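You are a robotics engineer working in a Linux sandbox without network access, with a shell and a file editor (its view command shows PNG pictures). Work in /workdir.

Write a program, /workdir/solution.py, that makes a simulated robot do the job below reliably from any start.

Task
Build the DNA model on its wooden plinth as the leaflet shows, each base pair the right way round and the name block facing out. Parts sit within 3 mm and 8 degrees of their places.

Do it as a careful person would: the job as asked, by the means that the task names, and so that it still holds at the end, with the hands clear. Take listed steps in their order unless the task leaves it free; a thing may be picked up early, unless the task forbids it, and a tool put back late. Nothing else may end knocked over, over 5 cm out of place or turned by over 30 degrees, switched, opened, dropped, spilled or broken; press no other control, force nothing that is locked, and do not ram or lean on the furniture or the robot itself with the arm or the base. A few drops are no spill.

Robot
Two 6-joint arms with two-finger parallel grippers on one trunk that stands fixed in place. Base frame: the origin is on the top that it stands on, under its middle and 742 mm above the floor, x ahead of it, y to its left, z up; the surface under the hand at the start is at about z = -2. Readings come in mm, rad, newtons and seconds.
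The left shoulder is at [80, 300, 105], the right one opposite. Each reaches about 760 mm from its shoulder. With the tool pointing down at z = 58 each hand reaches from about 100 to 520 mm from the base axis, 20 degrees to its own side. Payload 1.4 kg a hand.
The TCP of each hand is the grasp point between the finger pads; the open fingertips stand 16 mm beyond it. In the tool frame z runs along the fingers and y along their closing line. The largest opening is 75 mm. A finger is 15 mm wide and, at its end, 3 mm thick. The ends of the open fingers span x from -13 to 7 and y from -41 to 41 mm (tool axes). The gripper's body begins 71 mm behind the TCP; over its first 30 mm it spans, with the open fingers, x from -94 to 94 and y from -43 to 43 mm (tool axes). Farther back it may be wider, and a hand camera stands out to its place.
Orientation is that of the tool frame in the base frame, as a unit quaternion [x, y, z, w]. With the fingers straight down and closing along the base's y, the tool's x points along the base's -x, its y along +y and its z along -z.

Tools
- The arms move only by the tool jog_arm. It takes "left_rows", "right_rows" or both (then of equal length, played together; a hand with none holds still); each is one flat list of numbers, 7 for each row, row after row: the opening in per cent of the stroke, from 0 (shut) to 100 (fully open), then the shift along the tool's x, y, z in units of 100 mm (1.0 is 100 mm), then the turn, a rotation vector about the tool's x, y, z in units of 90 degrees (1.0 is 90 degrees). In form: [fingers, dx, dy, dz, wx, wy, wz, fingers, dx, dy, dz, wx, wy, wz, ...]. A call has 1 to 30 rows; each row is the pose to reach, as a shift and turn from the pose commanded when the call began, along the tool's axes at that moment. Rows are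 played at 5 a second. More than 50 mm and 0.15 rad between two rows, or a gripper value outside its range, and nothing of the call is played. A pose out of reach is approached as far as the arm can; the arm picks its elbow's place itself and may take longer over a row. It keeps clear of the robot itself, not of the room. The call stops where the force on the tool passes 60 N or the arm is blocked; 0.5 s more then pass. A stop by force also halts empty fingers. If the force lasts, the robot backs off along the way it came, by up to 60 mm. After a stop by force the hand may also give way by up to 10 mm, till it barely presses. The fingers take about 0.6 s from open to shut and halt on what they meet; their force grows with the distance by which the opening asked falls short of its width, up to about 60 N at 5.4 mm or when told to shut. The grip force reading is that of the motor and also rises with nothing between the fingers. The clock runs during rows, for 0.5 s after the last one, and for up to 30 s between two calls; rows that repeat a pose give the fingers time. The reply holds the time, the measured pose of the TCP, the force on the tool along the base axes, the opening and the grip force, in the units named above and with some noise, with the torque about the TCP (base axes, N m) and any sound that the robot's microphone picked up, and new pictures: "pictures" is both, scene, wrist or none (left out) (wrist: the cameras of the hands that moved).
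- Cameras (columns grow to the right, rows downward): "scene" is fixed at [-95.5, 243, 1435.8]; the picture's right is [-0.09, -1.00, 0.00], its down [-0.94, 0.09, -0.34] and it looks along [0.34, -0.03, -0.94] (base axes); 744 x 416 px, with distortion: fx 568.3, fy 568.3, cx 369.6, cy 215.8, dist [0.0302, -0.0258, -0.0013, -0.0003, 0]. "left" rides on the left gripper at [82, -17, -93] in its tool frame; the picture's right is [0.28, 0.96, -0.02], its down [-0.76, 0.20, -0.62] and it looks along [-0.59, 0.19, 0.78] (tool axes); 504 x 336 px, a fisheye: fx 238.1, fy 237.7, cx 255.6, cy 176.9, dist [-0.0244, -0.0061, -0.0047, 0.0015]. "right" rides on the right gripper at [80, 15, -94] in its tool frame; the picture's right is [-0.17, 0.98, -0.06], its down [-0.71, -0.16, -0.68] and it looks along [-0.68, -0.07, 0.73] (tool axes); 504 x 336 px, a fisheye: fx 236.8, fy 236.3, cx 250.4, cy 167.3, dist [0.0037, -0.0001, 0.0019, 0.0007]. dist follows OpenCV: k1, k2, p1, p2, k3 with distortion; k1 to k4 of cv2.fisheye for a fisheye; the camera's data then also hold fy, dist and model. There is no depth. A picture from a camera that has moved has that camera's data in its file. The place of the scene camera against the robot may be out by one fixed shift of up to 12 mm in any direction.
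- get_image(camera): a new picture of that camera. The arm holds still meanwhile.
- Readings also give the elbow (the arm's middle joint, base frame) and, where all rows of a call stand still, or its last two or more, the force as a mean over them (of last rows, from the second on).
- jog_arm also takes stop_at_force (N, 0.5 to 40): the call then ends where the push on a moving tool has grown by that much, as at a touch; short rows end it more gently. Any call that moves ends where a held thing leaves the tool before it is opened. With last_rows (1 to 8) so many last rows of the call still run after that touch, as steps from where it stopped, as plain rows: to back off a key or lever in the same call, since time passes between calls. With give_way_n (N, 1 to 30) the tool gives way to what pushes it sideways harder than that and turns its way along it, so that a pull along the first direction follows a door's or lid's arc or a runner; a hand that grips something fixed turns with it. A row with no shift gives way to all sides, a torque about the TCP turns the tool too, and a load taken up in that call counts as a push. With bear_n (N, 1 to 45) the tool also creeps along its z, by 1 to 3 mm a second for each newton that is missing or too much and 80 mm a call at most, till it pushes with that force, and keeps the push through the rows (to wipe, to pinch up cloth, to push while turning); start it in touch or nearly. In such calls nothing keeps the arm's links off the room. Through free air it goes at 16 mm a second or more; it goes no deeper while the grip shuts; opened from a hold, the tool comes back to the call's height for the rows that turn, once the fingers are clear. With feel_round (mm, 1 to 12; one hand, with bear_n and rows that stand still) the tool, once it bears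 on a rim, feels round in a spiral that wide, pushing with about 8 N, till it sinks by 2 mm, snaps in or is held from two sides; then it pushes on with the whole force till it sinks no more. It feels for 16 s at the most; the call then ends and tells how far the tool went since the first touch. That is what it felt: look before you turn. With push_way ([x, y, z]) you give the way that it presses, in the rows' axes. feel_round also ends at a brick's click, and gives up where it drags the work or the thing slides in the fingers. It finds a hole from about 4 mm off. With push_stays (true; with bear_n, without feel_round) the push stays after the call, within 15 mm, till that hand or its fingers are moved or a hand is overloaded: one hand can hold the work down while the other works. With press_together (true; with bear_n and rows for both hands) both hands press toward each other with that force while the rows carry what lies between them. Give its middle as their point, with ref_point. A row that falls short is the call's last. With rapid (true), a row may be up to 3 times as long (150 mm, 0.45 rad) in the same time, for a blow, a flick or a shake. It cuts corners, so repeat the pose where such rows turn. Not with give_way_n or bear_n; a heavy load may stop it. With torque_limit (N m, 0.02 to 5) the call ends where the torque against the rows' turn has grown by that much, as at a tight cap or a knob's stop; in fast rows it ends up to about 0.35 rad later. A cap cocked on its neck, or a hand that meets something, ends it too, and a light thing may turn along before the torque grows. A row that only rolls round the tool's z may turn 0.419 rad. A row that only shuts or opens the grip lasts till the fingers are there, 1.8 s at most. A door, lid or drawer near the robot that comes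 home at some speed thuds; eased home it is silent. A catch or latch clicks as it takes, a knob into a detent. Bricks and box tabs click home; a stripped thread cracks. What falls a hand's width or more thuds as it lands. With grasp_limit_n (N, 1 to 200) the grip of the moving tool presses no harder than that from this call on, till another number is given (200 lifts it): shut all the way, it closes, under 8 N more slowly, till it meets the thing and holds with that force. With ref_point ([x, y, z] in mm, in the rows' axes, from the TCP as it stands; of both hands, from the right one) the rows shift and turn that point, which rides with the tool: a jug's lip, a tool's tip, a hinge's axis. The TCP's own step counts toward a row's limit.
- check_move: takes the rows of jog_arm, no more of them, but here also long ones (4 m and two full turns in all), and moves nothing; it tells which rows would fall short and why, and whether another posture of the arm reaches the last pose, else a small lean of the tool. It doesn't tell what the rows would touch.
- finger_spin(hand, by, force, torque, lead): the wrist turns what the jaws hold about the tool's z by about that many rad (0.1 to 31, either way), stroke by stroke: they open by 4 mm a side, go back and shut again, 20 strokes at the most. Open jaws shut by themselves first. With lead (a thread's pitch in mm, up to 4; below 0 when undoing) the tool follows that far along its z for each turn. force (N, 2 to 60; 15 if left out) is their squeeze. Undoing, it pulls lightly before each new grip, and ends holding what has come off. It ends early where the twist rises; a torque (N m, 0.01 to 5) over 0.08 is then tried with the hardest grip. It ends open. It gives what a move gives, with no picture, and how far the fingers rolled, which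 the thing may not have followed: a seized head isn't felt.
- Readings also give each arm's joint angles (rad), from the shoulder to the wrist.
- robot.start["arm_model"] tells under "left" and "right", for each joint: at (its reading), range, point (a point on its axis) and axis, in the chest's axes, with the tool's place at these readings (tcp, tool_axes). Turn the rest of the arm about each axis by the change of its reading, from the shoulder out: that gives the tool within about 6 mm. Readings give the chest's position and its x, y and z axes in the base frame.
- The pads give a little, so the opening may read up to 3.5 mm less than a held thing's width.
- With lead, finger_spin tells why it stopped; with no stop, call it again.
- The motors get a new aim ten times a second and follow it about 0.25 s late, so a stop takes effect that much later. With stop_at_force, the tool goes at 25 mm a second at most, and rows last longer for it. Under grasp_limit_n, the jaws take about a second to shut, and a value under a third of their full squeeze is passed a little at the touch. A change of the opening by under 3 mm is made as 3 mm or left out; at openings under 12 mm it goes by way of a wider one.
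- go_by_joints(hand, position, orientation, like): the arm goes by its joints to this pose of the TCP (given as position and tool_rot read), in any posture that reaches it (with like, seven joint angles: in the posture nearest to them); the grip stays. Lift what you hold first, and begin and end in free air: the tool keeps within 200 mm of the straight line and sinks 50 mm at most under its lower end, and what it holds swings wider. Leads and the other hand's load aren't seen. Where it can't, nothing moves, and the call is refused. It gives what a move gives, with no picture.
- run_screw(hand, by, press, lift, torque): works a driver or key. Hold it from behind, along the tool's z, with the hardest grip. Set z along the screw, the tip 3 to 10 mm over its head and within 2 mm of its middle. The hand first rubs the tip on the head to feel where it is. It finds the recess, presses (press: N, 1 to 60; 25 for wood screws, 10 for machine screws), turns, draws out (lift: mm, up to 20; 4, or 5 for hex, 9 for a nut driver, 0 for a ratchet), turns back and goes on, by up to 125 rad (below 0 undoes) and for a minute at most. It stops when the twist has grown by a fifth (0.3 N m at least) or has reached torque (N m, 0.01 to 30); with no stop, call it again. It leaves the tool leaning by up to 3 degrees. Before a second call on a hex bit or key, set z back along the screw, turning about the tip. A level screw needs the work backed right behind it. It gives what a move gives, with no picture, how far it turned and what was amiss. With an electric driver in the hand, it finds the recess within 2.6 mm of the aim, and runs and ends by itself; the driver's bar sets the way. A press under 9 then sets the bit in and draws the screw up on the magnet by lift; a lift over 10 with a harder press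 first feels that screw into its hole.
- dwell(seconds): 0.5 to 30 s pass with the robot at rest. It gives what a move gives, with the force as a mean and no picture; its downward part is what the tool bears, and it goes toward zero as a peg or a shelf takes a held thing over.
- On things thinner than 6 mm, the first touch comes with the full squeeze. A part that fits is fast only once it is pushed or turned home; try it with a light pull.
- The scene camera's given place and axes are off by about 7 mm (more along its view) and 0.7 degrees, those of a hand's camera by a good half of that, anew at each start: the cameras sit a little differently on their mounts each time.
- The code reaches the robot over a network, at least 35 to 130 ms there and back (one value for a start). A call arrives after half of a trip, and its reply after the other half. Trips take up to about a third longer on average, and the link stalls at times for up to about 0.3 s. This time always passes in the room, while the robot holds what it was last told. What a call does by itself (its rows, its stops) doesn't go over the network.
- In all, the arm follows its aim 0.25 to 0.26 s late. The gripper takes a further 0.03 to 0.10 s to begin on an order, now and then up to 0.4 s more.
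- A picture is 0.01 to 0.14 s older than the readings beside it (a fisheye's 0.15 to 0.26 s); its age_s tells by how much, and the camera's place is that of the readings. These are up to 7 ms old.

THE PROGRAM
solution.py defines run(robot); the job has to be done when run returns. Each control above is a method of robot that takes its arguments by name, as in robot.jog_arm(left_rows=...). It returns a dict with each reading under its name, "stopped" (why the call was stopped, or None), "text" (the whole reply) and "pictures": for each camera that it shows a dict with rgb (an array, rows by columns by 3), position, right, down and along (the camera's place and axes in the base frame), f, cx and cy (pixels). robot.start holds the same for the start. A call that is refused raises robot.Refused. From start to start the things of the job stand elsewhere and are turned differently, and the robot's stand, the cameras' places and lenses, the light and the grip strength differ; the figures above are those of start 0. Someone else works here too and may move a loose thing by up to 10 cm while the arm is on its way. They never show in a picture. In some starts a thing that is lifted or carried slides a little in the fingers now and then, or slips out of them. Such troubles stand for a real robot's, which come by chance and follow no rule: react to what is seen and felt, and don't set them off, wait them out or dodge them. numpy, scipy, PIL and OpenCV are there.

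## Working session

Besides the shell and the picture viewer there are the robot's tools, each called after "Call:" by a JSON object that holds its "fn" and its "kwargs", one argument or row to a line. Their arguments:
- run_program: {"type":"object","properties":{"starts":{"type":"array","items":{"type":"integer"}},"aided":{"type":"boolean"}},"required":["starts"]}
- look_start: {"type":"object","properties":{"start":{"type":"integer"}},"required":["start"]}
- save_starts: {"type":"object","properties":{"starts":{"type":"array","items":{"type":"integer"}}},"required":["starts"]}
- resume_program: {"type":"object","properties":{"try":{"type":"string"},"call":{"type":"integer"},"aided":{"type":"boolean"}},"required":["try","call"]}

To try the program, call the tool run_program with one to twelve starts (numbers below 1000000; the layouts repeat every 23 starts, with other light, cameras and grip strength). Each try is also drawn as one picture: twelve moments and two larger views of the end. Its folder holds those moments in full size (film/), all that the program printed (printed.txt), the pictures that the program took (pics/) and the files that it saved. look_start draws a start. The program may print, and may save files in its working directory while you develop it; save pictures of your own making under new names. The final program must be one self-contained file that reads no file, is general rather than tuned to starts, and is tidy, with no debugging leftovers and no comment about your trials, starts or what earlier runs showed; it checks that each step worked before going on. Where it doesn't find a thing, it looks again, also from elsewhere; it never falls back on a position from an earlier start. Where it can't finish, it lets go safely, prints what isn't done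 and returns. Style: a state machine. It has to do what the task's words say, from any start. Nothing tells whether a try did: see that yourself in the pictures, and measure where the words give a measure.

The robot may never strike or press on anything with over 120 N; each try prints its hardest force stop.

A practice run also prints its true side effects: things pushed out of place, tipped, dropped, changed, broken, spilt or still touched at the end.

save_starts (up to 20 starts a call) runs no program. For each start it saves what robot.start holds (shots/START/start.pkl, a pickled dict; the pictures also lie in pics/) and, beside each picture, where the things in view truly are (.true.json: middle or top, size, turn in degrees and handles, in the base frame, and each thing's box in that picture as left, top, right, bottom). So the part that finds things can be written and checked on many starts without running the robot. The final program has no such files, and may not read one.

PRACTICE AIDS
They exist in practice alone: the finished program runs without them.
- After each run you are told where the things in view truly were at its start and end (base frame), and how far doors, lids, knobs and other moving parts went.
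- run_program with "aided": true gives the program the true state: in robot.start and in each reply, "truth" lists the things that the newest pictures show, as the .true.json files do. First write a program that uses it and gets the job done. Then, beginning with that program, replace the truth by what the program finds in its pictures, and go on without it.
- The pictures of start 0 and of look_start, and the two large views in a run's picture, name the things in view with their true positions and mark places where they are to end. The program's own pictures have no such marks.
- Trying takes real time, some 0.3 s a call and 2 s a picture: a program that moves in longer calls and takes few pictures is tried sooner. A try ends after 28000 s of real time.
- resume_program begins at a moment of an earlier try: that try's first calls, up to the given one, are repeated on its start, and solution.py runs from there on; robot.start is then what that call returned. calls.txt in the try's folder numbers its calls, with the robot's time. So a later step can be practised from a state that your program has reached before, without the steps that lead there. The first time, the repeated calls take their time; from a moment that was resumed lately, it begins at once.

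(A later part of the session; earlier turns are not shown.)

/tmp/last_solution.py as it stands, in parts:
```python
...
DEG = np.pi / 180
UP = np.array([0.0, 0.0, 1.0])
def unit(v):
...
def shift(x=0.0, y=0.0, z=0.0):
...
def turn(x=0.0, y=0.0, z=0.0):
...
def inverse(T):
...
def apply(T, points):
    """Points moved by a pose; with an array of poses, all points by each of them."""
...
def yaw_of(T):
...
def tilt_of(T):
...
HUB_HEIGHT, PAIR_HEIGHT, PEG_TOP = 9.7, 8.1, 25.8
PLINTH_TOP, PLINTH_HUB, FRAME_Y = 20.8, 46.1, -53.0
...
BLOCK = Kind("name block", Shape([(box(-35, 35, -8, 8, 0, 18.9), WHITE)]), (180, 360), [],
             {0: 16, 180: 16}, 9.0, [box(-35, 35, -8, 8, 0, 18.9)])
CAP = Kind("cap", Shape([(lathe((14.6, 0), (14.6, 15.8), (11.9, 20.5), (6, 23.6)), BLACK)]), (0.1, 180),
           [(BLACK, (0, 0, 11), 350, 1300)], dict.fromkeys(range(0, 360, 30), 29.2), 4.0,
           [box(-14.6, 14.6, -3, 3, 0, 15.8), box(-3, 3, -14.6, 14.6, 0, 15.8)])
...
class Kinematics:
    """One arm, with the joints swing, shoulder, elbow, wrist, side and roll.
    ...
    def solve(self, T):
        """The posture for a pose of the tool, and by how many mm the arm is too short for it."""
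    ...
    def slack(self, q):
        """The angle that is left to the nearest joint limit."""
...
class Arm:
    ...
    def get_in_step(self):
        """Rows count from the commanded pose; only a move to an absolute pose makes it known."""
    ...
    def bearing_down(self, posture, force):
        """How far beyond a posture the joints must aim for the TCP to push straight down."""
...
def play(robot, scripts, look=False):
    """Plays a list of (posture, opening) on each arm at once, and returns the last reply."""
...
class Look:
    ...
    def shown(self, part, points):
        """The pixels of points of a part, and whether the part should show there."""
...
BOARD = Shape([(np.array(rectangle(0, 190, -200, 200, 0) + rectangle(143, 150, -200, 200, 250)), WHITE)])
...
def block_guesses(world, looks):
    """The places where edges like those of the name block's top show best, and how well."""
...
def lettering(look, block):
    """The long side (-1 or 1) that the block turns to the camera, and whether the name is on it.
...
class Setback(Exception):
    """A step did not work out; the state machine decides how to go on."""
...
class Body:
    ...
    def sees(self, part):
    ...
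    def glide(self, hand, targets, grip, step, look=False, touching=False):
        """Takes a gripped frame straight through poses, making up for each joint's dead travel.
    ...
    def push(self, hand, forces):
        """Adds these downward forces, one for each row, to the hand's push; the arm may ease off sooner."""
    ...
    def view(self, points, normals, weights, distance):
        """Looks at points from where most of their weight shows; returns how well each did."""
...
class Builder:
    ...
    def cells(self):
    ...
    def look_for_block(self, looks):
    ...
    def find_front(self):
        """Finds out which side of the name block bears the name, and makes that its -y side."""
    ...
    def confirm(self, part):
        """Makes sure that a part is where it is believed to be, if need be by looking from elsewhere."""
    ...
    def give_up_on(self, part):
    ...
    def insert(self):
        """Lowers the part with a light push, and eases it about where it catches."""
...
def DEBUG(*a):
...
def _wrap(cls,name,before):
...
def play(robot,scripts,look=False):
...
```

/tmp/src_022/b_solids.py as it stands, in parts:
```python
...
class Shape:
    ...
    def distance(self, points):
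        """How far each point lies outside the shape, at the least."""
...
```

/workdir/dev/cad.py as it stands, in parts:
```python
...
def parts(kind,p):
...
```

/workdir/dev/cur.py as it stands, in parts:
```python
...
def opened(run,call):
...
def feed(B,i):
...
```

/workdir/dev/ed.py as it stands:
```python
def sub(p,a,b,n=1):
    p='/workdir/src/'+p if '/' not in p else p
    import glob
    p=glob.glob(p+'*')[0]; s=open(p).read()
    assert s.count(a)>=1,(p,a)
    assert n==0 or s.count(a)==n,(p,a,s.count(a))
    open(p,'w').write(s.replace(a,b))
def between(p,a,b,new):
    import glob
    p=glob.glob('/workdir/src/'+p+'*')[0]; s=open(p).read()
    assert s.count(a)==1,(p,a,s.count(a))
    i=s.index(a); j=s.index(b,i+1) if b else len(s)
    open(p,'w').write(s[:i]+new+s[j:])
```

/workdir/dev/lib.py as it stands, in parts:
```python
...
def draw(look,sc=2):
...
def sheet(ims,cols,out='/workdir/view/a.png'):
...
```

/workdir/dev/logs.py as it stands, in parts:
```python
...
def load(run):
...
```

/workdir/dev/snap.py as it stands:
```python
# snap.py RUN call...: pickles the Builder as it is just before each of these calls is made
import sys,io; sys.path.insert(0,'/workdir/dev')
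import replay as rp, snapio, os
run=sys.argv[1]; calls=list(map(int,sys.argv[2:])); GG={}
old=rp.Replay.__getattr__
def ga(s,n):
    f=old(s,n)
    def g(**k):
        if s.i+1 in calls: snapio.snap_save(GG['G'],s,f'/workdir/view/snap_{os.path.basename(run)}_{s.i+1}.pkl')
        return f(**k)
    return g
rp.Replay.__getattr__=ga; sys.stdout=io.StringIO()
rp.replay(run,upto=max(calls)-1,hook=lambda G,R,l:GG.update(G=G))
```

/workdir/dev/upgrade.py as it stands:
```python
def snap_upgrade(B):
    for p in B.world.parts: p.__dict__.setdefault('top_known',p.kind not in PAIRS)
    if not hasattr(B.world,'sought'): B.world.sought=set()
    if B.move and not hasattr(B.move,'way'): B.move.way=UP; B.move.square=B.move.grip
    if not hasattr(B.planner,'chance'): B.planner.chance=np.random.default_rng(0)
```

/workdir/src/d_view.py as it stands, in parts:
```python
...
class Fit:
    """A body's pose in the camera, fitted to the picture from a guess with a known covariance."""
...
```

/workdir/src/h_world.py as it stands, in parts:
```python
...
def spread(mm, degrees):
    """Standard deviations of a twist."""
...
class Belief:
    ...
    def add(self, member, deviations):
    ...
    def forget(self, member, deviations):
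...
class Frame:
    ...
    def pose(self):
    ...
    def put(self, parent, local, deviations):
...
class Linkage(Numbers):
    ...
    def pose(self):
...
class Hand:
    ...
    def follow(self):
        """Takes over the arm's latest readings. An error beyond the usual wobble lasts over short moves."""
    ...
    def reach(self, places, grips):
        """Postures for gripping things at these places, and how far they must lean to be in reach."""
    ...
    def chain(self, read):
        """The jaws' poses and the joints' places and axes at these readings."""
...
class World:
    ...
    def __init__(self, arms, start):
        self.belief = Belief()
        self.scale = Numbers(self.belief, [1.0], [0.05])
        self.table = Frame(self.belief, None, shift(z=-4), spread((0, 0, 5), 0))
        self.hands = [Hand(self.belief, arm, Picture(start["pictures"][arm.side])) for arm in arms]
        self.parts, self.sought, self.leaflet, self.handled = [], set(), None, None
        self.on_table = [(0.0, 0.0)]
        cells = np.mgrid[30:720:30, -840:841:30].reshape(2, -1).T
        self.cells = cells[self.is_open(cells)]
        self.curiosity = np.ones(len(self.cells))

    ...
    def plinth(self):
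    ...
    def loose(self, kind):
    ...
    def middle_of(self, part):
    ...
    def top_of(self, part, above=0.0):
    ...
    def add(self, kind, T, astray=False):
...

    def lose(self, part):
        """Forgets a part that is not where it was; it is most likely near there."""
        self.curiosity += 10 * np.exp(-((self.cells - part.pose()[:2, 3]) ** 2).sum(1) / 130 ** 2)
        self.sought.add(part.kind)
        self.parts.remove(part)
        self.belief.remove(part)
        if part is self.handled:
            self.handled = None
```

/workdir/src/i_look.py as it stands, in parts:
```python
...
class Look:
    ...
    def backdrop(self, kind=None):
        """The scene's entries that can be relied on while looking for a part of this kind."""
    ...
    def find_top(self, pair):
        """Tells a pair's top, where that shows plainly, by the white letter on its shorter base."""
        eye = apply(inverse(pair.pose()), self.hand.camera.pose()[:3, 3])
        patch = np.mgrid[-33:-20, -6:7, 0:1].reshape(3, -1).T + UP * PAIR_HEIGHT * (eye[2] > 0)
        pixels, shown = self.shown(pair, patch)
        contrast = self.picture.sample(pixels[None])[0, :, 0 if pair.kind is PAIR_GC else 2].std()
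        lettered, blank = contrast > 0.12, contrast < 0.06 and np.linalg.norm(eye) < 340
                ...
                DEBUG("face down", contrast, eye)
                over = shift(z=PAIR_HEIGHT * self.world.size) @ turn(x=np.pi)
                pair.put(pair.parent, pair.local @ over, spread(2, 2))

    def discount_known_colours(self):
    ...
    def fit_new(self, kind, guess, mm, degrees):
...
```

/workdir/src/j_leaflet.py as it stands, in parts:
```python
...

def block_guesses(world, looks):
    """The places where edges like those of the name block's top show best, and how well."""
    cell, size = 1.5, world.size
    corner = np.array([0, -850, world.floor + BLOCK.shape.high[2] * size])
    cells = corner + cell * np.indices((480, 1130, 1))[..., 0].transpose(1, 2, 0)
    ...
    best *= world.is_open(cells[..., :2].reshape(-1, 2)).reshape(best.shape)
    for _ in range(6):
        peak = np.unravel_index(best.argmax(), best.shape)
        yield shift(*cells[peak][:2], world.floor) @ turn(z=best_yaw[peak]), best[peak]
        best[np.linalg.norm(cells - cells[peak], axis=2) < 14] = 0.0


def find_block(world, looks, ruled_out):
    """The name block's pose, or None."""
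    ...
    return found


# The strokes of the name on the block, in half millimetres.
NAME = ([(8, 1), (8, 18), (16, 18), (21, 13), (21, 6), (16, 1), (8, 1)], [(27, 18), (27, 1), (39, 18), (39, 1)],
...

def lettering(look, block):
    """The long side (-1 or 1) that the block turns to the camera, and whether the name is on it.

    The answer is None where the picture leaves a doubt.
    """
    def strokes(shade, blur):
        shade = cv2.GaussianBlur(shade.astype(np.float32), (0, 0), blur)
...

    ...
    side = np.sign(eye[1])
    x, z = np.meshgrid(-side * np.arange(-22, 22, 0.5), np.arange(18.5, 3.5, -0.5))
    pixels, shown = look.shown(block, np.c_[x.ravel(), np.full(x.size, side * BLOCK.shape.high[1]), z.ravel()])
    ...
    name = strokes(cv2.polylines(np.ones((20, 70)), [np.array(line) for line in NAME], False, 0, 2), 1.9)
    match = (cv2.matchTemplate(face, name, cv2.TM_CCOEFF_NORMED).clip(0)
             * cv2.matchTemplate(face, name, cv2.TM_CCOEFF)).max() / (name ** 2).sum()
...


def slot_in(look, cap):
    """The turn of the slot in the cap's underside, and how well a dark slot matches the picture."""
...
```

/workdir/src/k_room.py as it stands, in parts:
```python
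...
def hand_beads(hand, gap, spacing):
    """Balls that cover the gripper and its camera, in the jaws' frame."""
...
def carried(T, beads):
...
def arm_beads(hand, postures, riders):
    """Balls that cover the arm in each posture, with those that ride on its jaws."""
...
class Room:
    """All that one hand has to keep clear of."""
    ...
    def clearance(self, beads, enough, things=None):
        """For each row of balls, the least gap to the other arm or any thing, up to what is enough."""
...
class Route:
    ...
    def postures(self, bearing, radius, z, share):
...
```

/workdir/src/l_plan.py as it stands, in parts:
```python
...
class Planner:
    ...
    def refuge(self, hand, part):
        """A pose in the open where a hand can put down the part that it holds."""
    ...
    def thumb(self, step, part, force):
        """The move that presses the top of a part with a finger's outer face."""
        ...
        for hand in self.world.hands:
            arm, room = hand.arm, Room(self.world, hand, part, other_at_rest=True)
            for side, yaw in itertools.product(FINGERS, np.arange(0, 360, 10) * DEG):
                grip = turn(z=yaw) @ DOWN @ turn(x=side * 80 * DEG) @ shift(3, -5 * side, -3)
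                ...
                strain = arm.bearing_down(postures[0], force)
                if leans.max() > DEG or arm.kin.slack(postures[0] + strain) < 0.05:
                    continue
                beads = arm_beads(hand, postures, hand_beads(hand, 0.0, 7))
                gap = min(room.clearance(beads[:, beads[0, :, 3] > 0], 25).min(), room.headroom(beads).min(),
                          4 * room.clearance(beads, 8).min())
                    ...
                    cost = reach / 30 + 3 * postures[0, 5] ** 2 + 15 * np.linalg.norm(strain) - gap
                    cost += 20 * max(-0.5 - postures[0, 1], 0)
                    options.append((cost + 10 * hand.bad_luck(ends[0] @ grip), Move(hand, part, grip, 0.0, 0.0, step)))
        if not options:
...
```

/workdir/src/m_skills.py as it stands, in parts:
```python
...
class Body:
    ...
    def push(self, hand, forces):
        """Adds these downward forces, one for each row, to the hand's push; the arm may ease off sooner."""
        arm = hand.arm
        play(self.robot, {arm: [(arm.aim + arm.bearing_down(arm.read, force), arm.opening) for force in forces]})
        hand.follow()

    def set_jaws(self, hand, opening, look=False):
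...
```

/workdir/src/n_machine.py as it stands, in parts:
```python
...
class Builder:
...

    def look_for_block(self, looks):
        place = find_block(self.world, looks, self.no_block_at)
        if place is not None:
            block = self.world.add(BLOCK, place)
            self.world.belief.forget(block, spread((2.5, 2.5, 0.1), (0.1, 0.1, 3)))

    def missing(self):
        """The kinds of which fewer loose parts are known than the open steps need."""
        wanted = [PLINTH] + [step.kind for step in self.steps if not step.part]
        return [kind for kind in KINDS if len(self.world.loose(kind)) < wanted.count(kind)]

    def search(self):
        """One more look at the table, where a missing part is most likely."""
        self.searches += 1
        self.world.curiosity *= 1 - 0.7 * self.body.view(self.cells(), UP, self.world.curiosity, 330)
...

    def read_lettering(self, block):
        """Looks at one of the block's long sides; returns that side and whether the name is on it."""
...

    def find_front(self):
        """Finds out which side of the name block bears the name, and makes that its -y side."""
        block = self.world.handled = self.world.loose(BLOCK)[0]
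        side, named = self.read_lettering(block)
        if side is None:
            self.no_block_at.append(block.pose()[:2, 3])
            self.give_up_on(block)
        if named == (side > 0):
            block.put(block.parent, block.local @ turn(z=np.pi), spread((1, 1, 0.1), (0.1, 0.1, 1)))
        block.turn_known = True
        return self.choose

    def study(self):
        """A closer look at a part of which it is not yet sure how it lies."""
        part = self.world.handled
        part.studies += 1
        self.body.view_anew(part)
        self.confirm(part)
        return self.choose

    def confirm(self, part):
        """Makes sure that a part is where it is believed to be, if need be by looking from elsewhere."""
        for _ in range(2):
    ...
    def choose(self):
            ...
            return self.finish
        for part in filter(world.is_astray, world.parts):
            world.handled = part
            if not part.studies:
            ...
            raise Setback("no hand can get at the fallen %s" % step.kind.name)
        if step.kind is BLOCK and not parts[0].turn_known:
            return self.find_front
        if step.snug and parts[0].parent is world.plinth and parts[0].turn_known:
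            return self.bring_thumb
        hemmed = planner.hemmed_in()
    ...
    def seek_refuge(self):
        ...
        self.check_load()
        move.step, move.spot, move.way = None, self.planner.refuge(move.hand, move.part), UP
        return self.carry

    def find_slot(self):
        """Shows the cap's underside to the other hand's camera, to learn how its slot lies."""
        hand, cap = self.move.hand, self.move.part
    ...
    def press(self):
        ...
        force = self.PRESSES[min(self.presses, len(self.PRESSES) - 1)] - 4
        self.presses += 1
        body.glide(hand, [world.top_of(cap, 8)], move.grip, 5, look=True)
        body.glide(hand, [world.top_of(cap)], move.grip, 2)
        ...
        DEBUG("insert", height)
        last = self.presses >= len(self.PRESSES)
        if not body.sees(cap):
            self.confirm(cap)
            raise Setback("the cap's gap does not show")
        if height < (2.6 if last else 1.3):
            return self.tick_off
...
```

```bash
cd /workdir && python - <<'E'
import sys; sys.path.insert(0,'dev')
from ed import *
sub('l','''                beads = arm_beads(hand, postures, hand_beads(hand, 0.0, 7))
''','''                beads = arm_beads(hand, postures, fist)
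''')
sub('l','''            arm, room = hand.arm, Room(self.world, hand, part, other_at_rest=True)
''','''            arm, room, fist = hand.arm, Room(self.world, hand, part, other_at_rest=True), hand_beads(hand, 0.0, 7)
''')
sub('l','''                    cost += 20 * max(-0.5 - postures[0, 1], 0)
''','''                    # The robot's guard also bars an aim that lies in its own body.
                    aimed_at = carried(hand.chain(postures[:1] + strain)[0], fist)
                    cost += 20 * max(-0.5 - postures[0, 1], 0) - room.clearance(aimed_at, 30, room.trunk)[0] / 2
''')
sub('m','''        """Adds these downward forces, one for each row, to the hand's push; the arm may ease off sooner."""
        arm = hand.arm
        play(self.robot, {arm: [(arm.aim + arm.bearing_down(arm.read, force), arm.opening) for force in forces]})
        hand.follow()
''','''        """Adds these downward forces, one for each row, to the hand's push. A stop takes the push off."""
        arm = hand.arm
        play(self.robot, {arm: [(arm.aim + arm.bearing_down(arm.read, force), arm.opening) for force in forces]})
        if not arm.in_step:
            hand.troubles.append(hand.bound_for)
            arm.get_in_step()
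        hand.follow()
''')
E
grep -h "thumb on\|insert [-0-9.]* F" runs/02[24]*/trace.txt | cut -c1-70 | awk '{printf "%s ", $0; if (NR%2==0) print ""}' | sed 's/  */ /g'
```

```text
 [400] thumb on [-7.6 -4.2 -2.5] [0.9 0.1 3.4] [402] insert 4.60 F [ 0.1 0.7 -0.9] q 0.81/67 0.85/81 
 [405] thumb on [-7.78 -2.61 -2.96] [-0.7 -0.9 3. ] [407] insert 4.57 F [ 0.3 -1.1 -0.9] q 0.82/68 0.84/80 
 [410] thumb on [-7.78 -2.23 -2.68] [-0.3 -0.8 2.5] [412] insert 4.43 F [ 0. 0.2 -0.4] q 0.64/69 0.85/81 
 [415] thumb on [-7.92 -1.56 -2.57] [-0.7 -0.4 2.5] [417] insert 4.34 F [ 0.6 -0.2 -1.1] q 0.66/73 0.81/75 
 [347] thumb on [ 0.72 -0.9 -3.35] [ 0.6 -0.2 5.5] [349] insert 0.27 F [ 0.5 -0.2 0.2] q 0.97/67 0.79/84 
 [338] thumb on [-1.52 1.86 -3.05] [0.2 0.4 4.8] [340] insert 4.01 F [-0.8 0.7 -1.1] q 0.84/70 0.92/112 
 [343] thumb on [-1.23 0.52 -1.66] [0.7 0.6 3.8] [345] insert 0.20 F [ 1.1 0.2 -1. ] q 0.88/67 0.90/107 
 [332] thumb on [ 0.62 1.21 -1.88] [-0.4 0.5 3.4] [334] insert -0.08 F [ 0. -0.4 -0.6] q 0.99/67 0.62/74 
 [368] thumb on [ 0. -1.3 -2.02] [ 0.6 -0.9 4.3] [370] insert 0.03 F [ 0. -0.3 0.2] q 0.99/68 0.87/96 
 [361] thumb on [-0.08 0.78 -2.18] [0.9 1.6 5. ] [363] insert 0.08 F [-0.3 -1.8 -0.8] q 0.80/69 0.86/101 
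 [346] thumb on [ 0.32 -1.03 -1.86] [-0.6 -0.3 4. ] [348] insert -0.31 F [ 0.2 -0.5 0.3] q 0.96/61 0.78/64 
 [422] thumb on [ 1.36 0.54 -2.33] [ 1.2 -0.7 3.4] [424] insert 2.06 F [-0.2 -0.1 -1. ] q 0.69/66 0.96/113 
 [427] thumb on [ 1.13 0.25 -1.94] [0.3 1.5 3.7] [429] insert 0.54 F [ 1. -0.2 -1.4] q 0.84/62 0.98/100 
 [487] thumb on [-0.72 0.4 -1.59] [ 0.5 -0.3 3.5] [489] insert 0.20 F [-1.2 1.7 -1.2] q 0.98/65 0.88/85 
 [512] thumb on [ 4.41 -4. -0.35] [-0.4 0.1 4.4] [514] insert 4.80 F [0.9 0.3 0.3] q 0.83/70 0.95/79 
 [517] thumb on [ 3.89 -2.38 -1.07] [ 0.2 -0.2 3.3] [519] insert 2.40 F [ 0. 0.1 12.2] q 0.64/42 0.83/64 
 [522] thumb on [ 11.35 -12.33 -0.84] [ 0.2 1. 19.9] [524] insert 1.46 F [-1.5 -0.6 9.9] q 0.73/49 0.12/69! 
 [527] thumb on [ 8.97 -8.92 -1.61] [ 0.7 -0.5 18.4] [529] insert 1.45 F [-0.5 -0.5 10.2] q 0.56/48! 0.09/78! 
 [543] thumb on [ 6.79 -5.18 -0.25] [0.6 0.3 5.3] [545] insert 1.15 F [ 0. 0.8 -0.5] q 0.83/64 0.93/84 
 [469] thumb on [ 2.74 3.37 -13.09] [-0.3 -0.5 -1.3] [471] insert 13.39 F [ 0. -0.7 -0.9] q 0.26/72! 0.90/97 
 [521] thumb on [-0.39 1.79 -3.59] [-0.5 -2.4 2.9] [523] insert -0.27 F [-0.9 0.1 -1.3] q 0.81/64 0.82/91 
```

```bash
cd /workdir && python dev/snap.py runs/024_start74 509 510 511 512 513 515 516 517; cat > /tmp/a.py <<'E'
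exec(open('dev/cur.py').read())
for c in (509,510,511,512,513,515,516,517,518):
    B=opened('024_start74',c); W=B.world; h=W.hands[1]; a=h.arm; m=B.move
    print(c,L[c-1][0],(a.read/DEG).round(1),((a.aim-a.read)/DEG).round(2),(h.jaws.pose()@inverse(m.grip)-W.top_of(m.part))[:3,3],(h.bound_for@inverse(m.grip)-W.top_of(m.part))[:3,3])
print(a.kin.low/DEG,a.kin.high/DEG)
B=opened('024_start74',508); W=B.world; cap=W.loose(CAP)[0]
for k in range(4):
    m=B.planner.thumb(B.steps[-1],cap,45); q=m.hand.reach(W.top_of(cap),m.grip)[0]; print(m.hand.arm.side,(q/DEG).round()); m.hand.troubles.append(m.hand.chain(q)[0])
E
python /tmp/a.py 2>&1 | cut -c1-200
```

```text
509 check_move [ 27.4 -27.2  84.1  99.   14.1  30.6] [ 0.16 -0.04 -0.4   0.04  0.13  0.33] [-1.14 -5.59 21.75] [-0.12  0.25 34.  ]
510 jog_arm [-37.5 -36.  114.7  91.8 -77.5  11.9] [-0.42  0.15  0.22  0.73 -0.26 -0.98] [ 7.32  3.22 36.24] [-0.03  0.05  8.  ]
511 jog_arm [-40.6 -33.3 119.3  99.2 -79.   -2.3] [-0.53  0.42  0.28  1.35 -0.36 -1.58] [ 2.64  0.8  12.94] [ 0. -0.  0.]
512 jog_arm [-41.5 -31.5 120.7  99.4 -78.8  -9.2] [-0.26  0.4   0.31  1.73  0.18 -1.15] [ 4.41 -3.55  1.37] [ 0. -0.  0.]
513 jog_arm [-41.5 -31.2 120.8  99.5 -78.6 -10.2] [-0.17  0.32  0.73  0.29  3.66 -1.22] [ 4.41 -4.   -0.35] [ 0. -0.  0.]
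515 jog_arm [-40.7 -30.4 116.2  99.2 -77.9  -9.1] [-0.08  0.11 -0.16  2.01  0.12 -0.83] [10.78 -9.56 12.6 ] [-0.03  0.03  8.  ]
516 jog_arm [-40.9 -33.4 119.7  99.3 -78.5  -4.5] [-0.3   0.59 -0.08  1.9  -0.36 -1.63] [2.4  0.03 8.62] [ 0. -0.  0.]
517 jog_arm [-41.4 -31.8 121.   99.2 -78.7  -8.4] [-0.42  0.86 -0.07  1.96 -0.23 -1.89] [ 4.09 -2.6   0.25] [ 0. -0.  0.]
518 jog_arm [-41.2 -31.4 121.1  99.4 -78.4  -8.5] [-0.55  0.63  0.38  0.39  3.14 -2.72] [ 3.89 -2.38 -1.07] [ 0. -0.  0.]
[-147.99  -88.02  -11.73  -74.26  -88.01 -118.  ] [173.01 117.98 161.27 101.74  87.99 118.  ]
  [507] thumb 23 -6.43 
left [-55.  38.  57.  20.  62. -73.]
  [507] thumb 23 0.11 
right [-40. -55. 131.  64. -74.  43.]
  [507] thumb 23 2.88 
left [-59.  22.  82.   8.  59. 104.]
  [507] thumb 23 3.35 
left [-55.  38.  57.  20.  62. -73.]
```

```bash
cd /workdir && cat > /tmp/a.py <<'E'
exec(open('dev/cur.py').read())
v=[]
for f in sorted(glob.glob('runs/02[234]*/log.pkl')):
    L=pickle.load(open(f,'rb')); K={s:Kinematics(L[0][2],s) for s in('left','right')}
    for n,k,o in L:
        if n=='jog_arm' and isinstance(o,dict):
            for s in K:
                if s+'_rows' in k:
                    q=K[s].solve(pose(Rotation.from_quat(o[s+'_tool_rot']).as_matrix(),o[s+'_position']))[0]; v.append((K[s].high[3]-q[3],abs(q[4])))
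v=np.array(v); print(np.histogram(v[:,0],np.arange(0,.08,.005))[0]); w=v[v[:,0]<.035]; print(np.sort(w[:,0]).round(3).tolist()[:30])
E
python /tmp/a.py 2>&1 | cut -c1-300
```

```text
[  0   1   0   0   0   5  28  94 148 120  71  47  24  28  30]
[0.01, 0.026, 0.028, 0.029, 0.03, 0.03, 0.03, 0.03, 0.031, 0.031, 0.032, 0.032, 0.033, 0.033, 0.033, 0.033, 0.033, 0.033, 0.034, 0.034, 0.034, 0.034, 0.034, 0.034, 0.034, 0.034, 0.034, 0.034, 0.034, 0.034]
```

```bash
cd /workdir && python - <<'E'
import sys; sys.path.insert(0,'dev')
from ed import *
sub('l','''arm.kin.slack(postures[0] + strain) < 0.05:''','''arm.kin.slack(postures[0] + np.outer((0, 1), strain)).min() < 0.08:''')
sub('l','''cost += 20 * max(-0.5 - postures[0, 1], 0) - room.clearance(aimed_at, 30, room.trunk)[0] / 2''','''cost += 30 * max(abs(postures[0, 4]) - 1.2, 0) - room.clearance(aimed_at, 30, room.trunk)[0] / 2''')
E
cat > /tmp/a.py <<'E'
exec(open('dev/cur.py').read())
B=opened('024_start74',508); W=B.world; cap=W.loose(CAP)[0]; DEBUG=lambda *a:0; W.leaflet=None
for x in (170,220,270,330,390,450):
  out=[]
  for y in (-330,-280,-230,-150,-70,0):
    W.plinth.local[:2,3]=x,y
    try: m=B.planner.thumb(B.steps[-1],cap,45); q=m.hand.reach(W.top_of(cap),m.grip)[0]; out.append(m.hand.arm.side[0]+str((q/DEG).round().astype(int).tolist()[1:]).replace(' ',''))
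    except Setback: out.append('NONE')
  print(x,*out)
E
python /tmp/a.py 2>&1 | cut -c1-200; python - <<'E'
import json,glob
for s in range(23):
    for f in glob.glob(f'/workdir/shots/{s}/pics/*scene*.true.json'):
        T=json.load(open(f)); T=T if isinstance(T,list) else list(T.values())[0]
        print(s,[tuple(int(v) for v in t['centre'][:2]) for t in T if t['name'] in('model plinth','name block')],end='; ')
E
```

```text
170 NONE l[41,53,16,54,-78] l[31,70,11,57,-77] l[17,89,9,62,-73] r[-29,126,33,-72,54] r[-14,118,17,-68,62]
220 l[46,47,13,34,-86] l[49,38,25,59,-76] l[38,58,19,61,-73] r[-43,132,39,-71,56] r[-25,126,20,-68,63] r[-11,118,10,-64,68]
270 r[-51,135,37,70,-62] r[-34,125,58,-76,34] r[-38,129,43,-73,49] r[-30,127,28,-69,59] r[-13,117,22,-70,58] r[-1,108,15,-68,62]
330 r[-28,128,21,69,-64] r[-27,127,24,-68,61] r[-26,126,21,-67,63] r[-15,119,20,-69,60] r[-7,115,9,-64,68] r[11,93,25,-72,55]
390 r[-8,113,21,-69,57] r[-7,111,24,-71,55] r[-4,108,26,-72,53] r[-1,108,16,-68,61] r[6,101,12,-66,65] r[16,89,14,-66,65]
450 r[4,103,13,69,-64] r[5,102,16,-67,62] r[8,97,20,-69,58] r[11,94,17,-68,62] r[18,85,17,-67,63] r[28,71,23,-68,62]Traceback (most recent call last):
  File "<stdin>", line 5, in <module>
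TypeError: 'float' object is not iterable
```

```bash
cd /workdir && python - <<'E'
import sys; sys.path.insert(0,'dev')
from ed import *
sub('n','''        self.presses += 1
        body.glide(hand, [world.top_of(cap, 8)]''','''        body.glide(hand, [world.top_of(cap, 8)]''')
sub('n','''        last = self.presses >= len(self.PRESSES)
        if not body.sees(cap):
            self.confirm(cap)
            raise Setback("the cap's gap does not show")
''','''        self.presses += bears
        last = self.presses >= len(self.PRESSES)
        if not body.sees(cap):
            self.confirm(cap)
            raise Setback("the cap's gap does not show")
        if not bears:
            raise Setback("the finger does not come to lie on the cap")
''')
E
python dev/snap.py runs/024_start70 52 69 71; cat > /tmp/a.py <<'E'
exec(open('dev/cur.py').read())
B=opened('024_start70',52); ims=[draw(feed(B,i),1.0) for i in (53,55,57)]
B=opened('024_start70',71); ims+=[draw(feed(B,i),1.0) for i in (71,73,75)]
sheet(ims,3)
print([(i,t) for i in range(50,110) if isinstance(L[i][2],dict) for t in L[i][2].get('truth',[]) if 'block' in t['name']][-1])
E
python /tmp/a.py 2>&1 | cut -c1-200
```

```text
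Traceback (most recent call last):
  File "/tmp/a.py", line 3, in <module>
    B=opened('024_start70',71); ims+=[draw(feed(B,i),1.0) for i in (71,73,75)]
                                      ~~~~^^^^^^^^^^^^^^^
  File "<string>", line 3, in draw
AttributeError: 'NoneType' object has no attribute 'picture'
```

View /workdir/view/a.png

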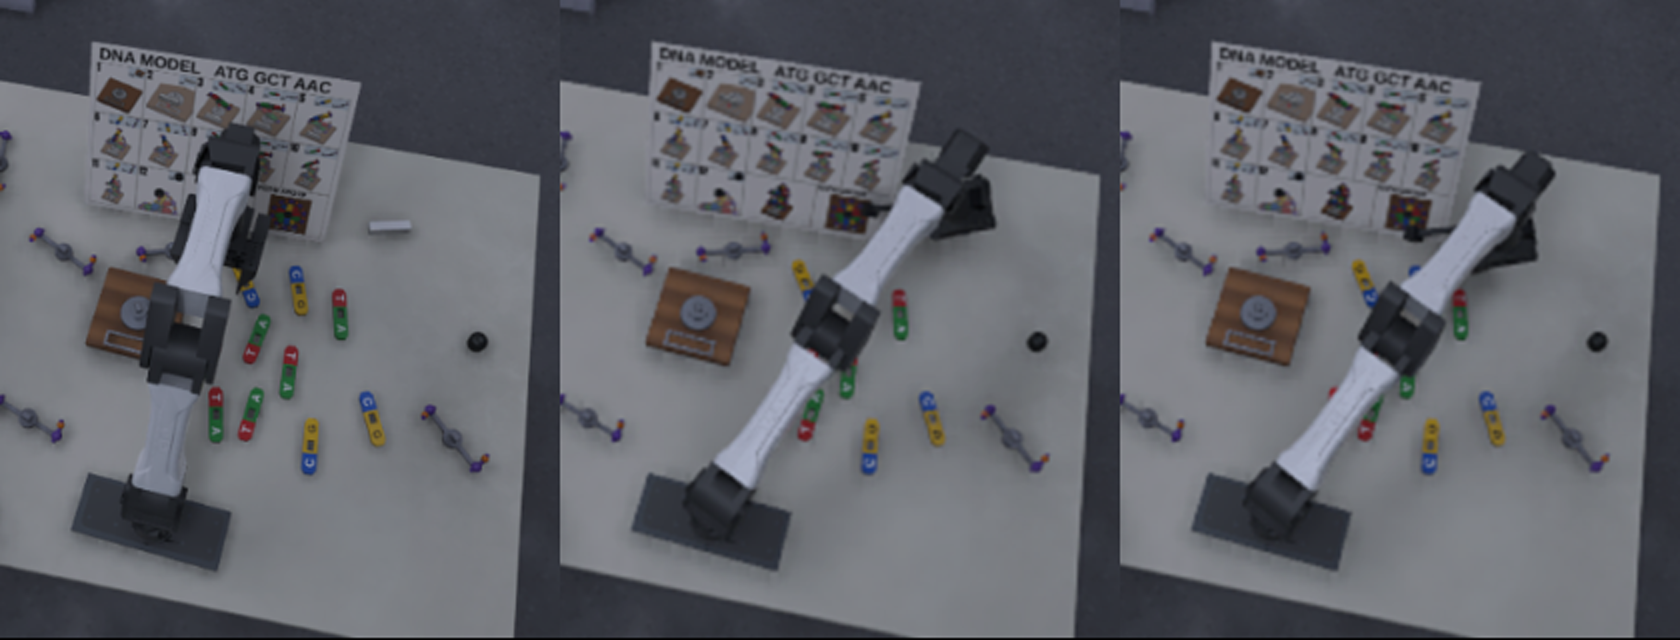

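```bash
cd /workdir && cat > /tmp/a.py <<'E'
exec(open('dev/cur.py').read())
B=opened('024_start70',52); lk=[feed(B,i) for i in (53,55,57)]
B=opened('024_start70',71); lk+=[feed(B,i) for i in (71,72,73,74,75)]
sheet([draw(l,1.0) for l in lk if l][:6],3)
print([(i,t) for i in range(50,110) if isinstance(L[i][2],dict) for t in L[i][2].get('truth',[]) if 'block' in t['name']][-1])
E
python /tmp/a.py 2>&1 | cut -c1-200
```

```text
(108, {'name': 'name block', 'centre': [242.0, 248.0, 33.0], 'size': [75.0, 17.0, 21.0], 'yaw': -29.0, 'tilt': 0, 'foot_top_z': [22.0, 44.0]})
```

View /workdir/view/a.png

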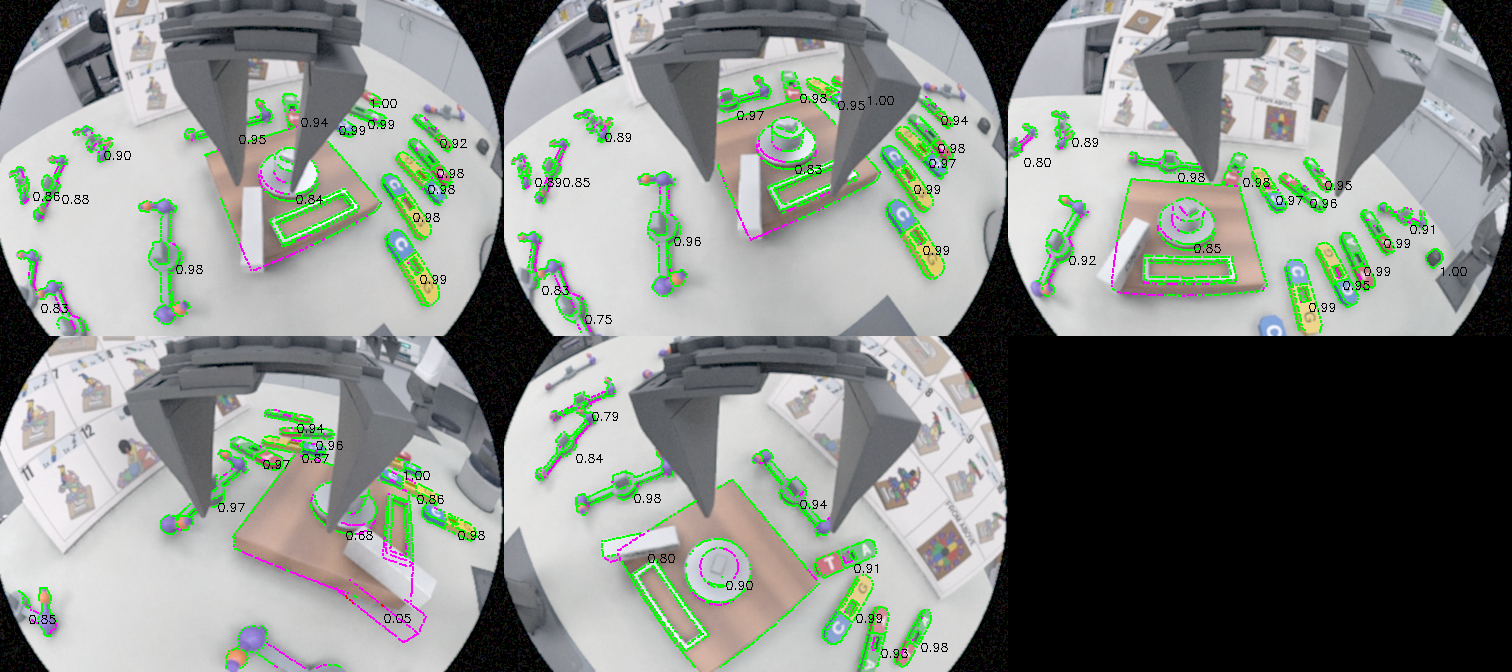

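```bash
cd /workdir && python - <<'E'
import sys; sys.path.insert(0,'dev')
from ed import *
between('i','''        camera, scene, fits = self.hand.camera.pose(), self.backdrop(kind), []''','''    def fit_new(''','''        guesses = sorted(guesses, key=lambda guess: -guess[0])[:4]
        return max((self.fit_freely(kind, guess) for share, guess in guesses if share > 0.35),
                   key=Fit.merit, default=None)

    def fit_freely(self, kind, guess):
        camera, scene, fits = self.hand.camera.pose(), self.backdrop(kind), []
        T = inverse(camera) @ guess
        for leeway in (1.0, 0.5):
            sight = np.r_[unit(T[:3, 3] @ T[:3, :3]), 0, 0, 0]
            loose = leeway ** 2 * (np.diag(spread(2, (12, 5, 5)) ** 2) + np.outer(sight, sight) * 8 ** 2)
            fits.append(Fit(self.picture, scene + [(kind.shape, T, self.world.size)], len(scene),
                            camera[2, :3], loose, hunt=True))
            T = fits[-1].pose
        return max(fits, key=Fit.merit)

''')
E
grep -n "def fit_new" -B3 src/i_look.py; cat dev/ed.py; sed -n '/^class Fit/,$p' src/d_view.py
```

```text
247-            T = fits[-1].pose
248-        return max(fits, key=Fit.merit)
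249-
250:    def fit_new(self, kind, guess, mm, degrees):
def sub(p,a,b,n=1):
    p='/workdir/src/'+p if '/' not in p else p
    import glob
    p=glob.glob(p+'*')[0]; s=open(p).read()
    assert s.count(a)>=1,(p,a)
    assert n==0 or s.count(a)==n,(p,a,s.count(a))
    open(p,'w').write(s.replace(a,b))
def between(p,a,b,new):
    import glob
    p=glob.glob('/workdir/src/'+p+'*')[0]; s=open(p).read()
    assert s.count(a)==1,(p,a,s.count(a))
    i=s.index(a); j=s.index(b,i+1) if b else len(s)
    open(p,'w').write(s[:i]+new+s[j:])
class Fit:
    """A body's pose in the camera, fitted to the picture from a guess with a known covariance."""

    EDGE_NOISE = 0.35
    FEWEST_POINTS = 14

    def __init__(self, picture, scene, number, up, covariance, hunt=False):
        scene = list(scene)
        shape, guess, self.size = scene[number]
        self.pose, self.quality, self.count = guess, 0.0, 0
        stiffness = np.linalg.inv(covariance)
        for spans in ((), (3, 2), (2,)) if hunt else ((4, 3, 2), (2,)):
            scene[number] = (shape, self.pose, self.size)
            self.outline = outline = Outline(picture, scene, number, up)
            if len(outline.points) < self.FEWEST_POINTS:
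                return
            if not spans:
                self.pose = guess @ from_twist(outline.hunt(picture, guess, covariance))
            for span in spans:
                targets, clarity = outline.search(picture, self.pose, span)
                for width in (0.6 * span, 0.3 * span):
                    off, slope = outline.misfit(picture, self.pose, targets)
                    weight = clarity * outline.trust / (1 + (off / width) ** 2) ** 2 / width ** 2
                    drift = to_twist(inverse(guess) @ self.pose)
                    twist = np.linalg.solve((slope.T * weight) @ slope + stiffness,
                                            -(slope.T * weight) @ off - stiffness @ drift)
                    self.pose = self.pose @ from_twist(twist)
        off, slope = outline.misfit(picture, self.pose, targets)
        weight = clarity * outline.trust / (1 + (off / 0.6) ** 2) ** 2
        # Neighbouring points share their errors, so many of them count for only a few.
        weight /= self.EDGE_NOISE ** 2 * max(1.0, weight.sum() / 25)
        self.information, self.pull = (slope.T * weight) @ slope, -(slope.T * weight) @ off
        self.covariance = np.linalg.inv(self.information + stiffness)
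        self.matched = (clarity > 0) & (np.abs(off) < 0.7 + 0.3 * outline.pixels_per_mm)
        self.count = len(off)
        self.quality = self.matched @ outline.trust / outline.trust.sum()

    def merit(self):
        return (self.quality - 0.6) * self.count

    def turned(self, yaw):
        """The same fit for a body that looks alike after this turn about its z."""
        twin, change = copy.copy(self), adjoint(turn(z=yaw))
        twin.pose, twin.pull = self.pose @ turn(z=yaw), change.T @ self.pull
        twin.information = change.T @ self.information @ change
        twin.covariance = change.T @ self.covariance @ change
        return twin
```

```bash
cd /workdir && python - <<'E'
import sys; sys.path.insert(0,'dev')
from ed import *
sub('j','''def block_guesses(world, looks):
    """The places where edges like those of the name block's top show best, and how well."""
    cell, size = 1.5, world.size
    corner = np.array([0, -850, world.floor + BLOCK.shape.high[2] * size])''','''def block_guesses(world, looks, level, count):
    """The places on a level where edges like those of the name block's top show best, and how well."""
    cell, size = 1.5, world.size
    corner = np.array([0, -850, level + BLOCK.shape.high[2] * size])''')
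sub('j','''    for _ in range(6):
        peak = np.unravel_index(best.argmax(), best.shape)
        yield shift(*cells[peak][:2], world.floor) @''','''    for _ in range(count):
        peak = np.unravel_index(best.argmax(), best.shape)
        yield shift(*cells[peak][:2], level) @''')
between('j','def find_block(','# The strokes','''def fallen_block_guesses(world, look):
    """The same for a block that may lie on any side, and on or against the plinth."""
    _, half_width, height = BLOCK.shape.high * world.size
    for level in world.floor + np.linspace(-1, PLINTH_TOP, 3):
        for guess, score in block_guesses(world, [look], level, 3):
            for T in (guess, guess @ shift(0, height / 2, half_width) @ turn(x=np.pi / 2)):
                yield look.camera() @ look.fit_freely(BLOCK, T).pose, min(score, 0.15)


def find_block(world, looks, guesses):
    """The guess at the name block's pose that the pictures bear out best, or None."""
    found, best = None, 0.035
    loose = np.diag(spread((1.5, 1.5, 0.5), (0.2, 0.2, 2)) ** 2)
    for guess, score in guesses:
        if BOARD.distance(apply(inverse(world.leaflet[0]), guess[None, :3, 3]) / world.leaflet[1]) < 20:
            continue
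        fits = [Fit(look.picture, [(BLOCK.shape, inverse(look.camera()) @ guess, world.size), *look.seen_scene],
                    0, look.camera()[2, :3], loose) for look in looks]
        score *= sum((fit.quality - 0.4) * fit.count for fit in fits) / (30 + sum(fit.count for fit in fits))
        DEBUG("block guess", guess[:3, 3], tilt_of(guess) / DEG, 100 * score)
        if score > best:
            found, best = guess, score
    return found


''')
between('j','def lettering(','    def strokes','''def lettering(look, block):
    """The broad side (-1 or 1) that the block turns to the camera, and how the name stands on it.

    That is 1 for upright, -1 for upside down, 0 for a blank side and None where the picture leaves a doubt.
    """
''')
sub('j','np.arange(18.5, 3.5, -0.5))','np.arange(18.5, 0, -0.5))')
between('j','''    match = (cv2.matchTemplate(face, name''','''def slot_in''','''    matches = {way: (cv2.matchTemplate(face[::way, ::way][:30], name, cv2.TM_CCOEFF_NORMED).clip(0)
                     * cv2.matchTemplate(face[::way, ::way][:30], name, cv2.TM_CCOEFF)).max() / (name ** 2).sum()
               for way in (1, -1)}
    way, match = max(matches.items(), key=lambda item: item[1])
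    plain_to_see = shown.mean() > 0.8 and abs(eye[1]) * 190 ** 2 > 0.25 * np.linalg.norm(eye) ** 3
    DEBUG("lettering", side, float(matches[1]), float(matches[-1]), shown.mean(), eye)
    return side, way if match > 0.15 else 0 if match < 0.05 and plain_to_see else None


''')
sub('h','''        self.sought.add(part.kind)
''','''        self.sought.add(part.kind)
        if part.parent is not self.table:
            self.fallen.add(part.kind)
''')
sub('h','''        self.parts, self.sought, self.leaflet, self.handled = [], set(), None, None
''','''        self.parts, self.leaflet, self.handled = [], None, None
        self.sought, self.fallen = set(), set()
''')
between('n','    def look_for_block','    def missing','''    def look_for_block(self, looks):
        world = self.world
        if BLOCK in world.fallen:
            looks, guesses = looks[-1:], fallen_block_guesses(world, looks[-1])
        else:
            guesses = [guess for guess in block_guesses(world, looks, world.floor, 6)
                       if all(np.linalg.norm(guess[0][:2, 3] - place) > 8 for place in self.no_block_at)]
        place = find_block(world, looks, guesses)
        if place is not None:
            block = world.add(BLOCK, place, astray=BLOCK in world.fallen)
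            doubt = spread(3, 3) if BLOCK in world.fallen else spread((2.5, 2.5, 0.1), (0.1, 0.1, 3))
            world.belief.forget(block, doubt)

''')
between('n','    def read_lettering','    def study','''    def find_front(self):
        """Finds the name on the block, and takes the block's pose so that it stands upright on the -y side."""
        body, world = self.body, self.world
        block = world.handled = world.loose(BLOCK)[0]
        for _ in range(3):
            normals = np.outer((-1, 1), block.pose()[:3, 1])
            body.view(world.middle_of(block) + 8 * normals, normals, np.array([1, not block.turn_known]), 190)
            side, way = lettering(body.looks[-1], block) if body.sees(block) else (0, None)
            if way is not None:
                block.turn_known = True
                if (way != 0) == (side > 0):
                    block.put(block.parent, block.local @ turn(z=np.pi), spread((1, 1, 0.1), (0.1, 0.1, 1)))
                if way < 0:
                    world.turn_over(block, turn(y=np.pi))
            if way or block not in world.parts:
                break
        if not block.turn_known:
            self.no_block_at.append(block.pose()[:2, 3])
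            self.give_up_on(block)
        return self.choose

''')
sub('n','''        if step.kind is BLOCK and not parts[0].turn_known:
            return self.find_front
''','')
sub('n','''        for part in filter(world.is_astray, world.parts):
''','''        if step.kind is BLOCK and not parts[0].turn_known:
            return self.find_front
        for part in filter(world.is_astray, world.parts):
''')
sub('n','''        move.step, move.spot, move.way = None, self.planner.refuge(move.hand, move.part), UP
''','''        move.step, move.spot, move.way = None, self.planner.refuge(move.hand, move.part), UP
        if move.part.kind is BLOCK:
            # Its name may not have shown where it lay.
            move.part.turn_known = False
''')
sub('i','''                over = shift(z=PAIR_HEIGHT * self.world.size) @ turn(x=np.pi)
                pair.put(pair.parent, pair.local @ over, spread(2, 2))
''','''                self.world.turn_over(pair, turn(x=np.pi))
''')
sub('h','''    def lose(self, part):''','''    def turn_over(self, part, half_turn):
        """Takes a part to lie the other way up than was thought."""
        part.put(part.parent, part.local @ shift(z=part.shape.high[2] * self.size) @ half_turn, spread(2, 2))

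    def lose(self, part):''')
E
cat dev/upgrade.py; grep -n "spots" src/b_solids.py
```

```text
def snap_upgrade(B):
    for p in B.world.parts: p.__dict__.setdefault('top_known',p.kind not in PAIRS)
    if not hasattr(B.world,'sought'): B.world.sought=set()
    if B.move and not hasattr(B.move,'way'): B.move.way=UP; B.move.square=B.move.grip
    if not hasattr(B.planner,'chance'): B.planner.chance=np.random.default_rng(0)
65:        spots = [self.corners] + [self.centres[self.solid_count:] + way * self.radii[self.solid_count:, None]
67:        self.low, self.high = np.vstack(spots).min(0), np.vstack(spots).max(0)
68:        spots = np.random.default_rng(0).uniform(self.low, self.high, (600, 3))
70:        rays = unit(spots - eye)
72:        self.spots = (eye + rays[ray] * (depth[:, None] + 2.0))[:120]
```

```bash
cd /workdir && python - <<'E'
import sys; sys.path.insert(0,'dev')
from ed import *
sub('n','''                block.turn_known = True
                if (way != 0) == (side > 0):
''','''                back_to_front = (way != 0) == (side > 0)
                # A blank side will do, unless the other one seemed blank too.
                block.turn_known = way != 0 or not (back_to_front and block.turn_known)
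                if back_to_front:
''')
E
echo "    if not hasattr(B.world,'fallen'): B.world.fallen=set()" >> dev/upgrade.py
cat > dev/block.py <<'E'
# harness (after drop.py): drops the block twice, stops when it is in
def _blk(s):
    global PDROP
    PDROP=1.0 if s.setbacks<2 else 0
    if s.steps[0].part: s.moves=999
_wrap(Builder,'choose',_blk)
E
cat > /tmp/a.py <<'E'
exec(open('dev/cur.py').read())
B=opened('024_start70',52); B.world.fallen.add(BLOCK); ims=[]
for i in (55,57,59):
    feed(B,i); t=time.time(); B.look_for_block(B.body.looks); print(time.time()-t)
    for b in B.world.loose(BLOCK): print('FOUND',b.pose()[:3,3],yaw_of(b.pose())/DEG,tilt_of(b.pose())/DEG); B.world.lose(b)
E
python /tmp/a.py 2>&1 | cut -c1-200 | awk '!/block guess/ || $NF>2'
```

```text
5.147526979446411
  [57] block guess [457.76 -22.3   23.34] 90.77 2.15 
5.026581048965454
4.9454333782196045
```

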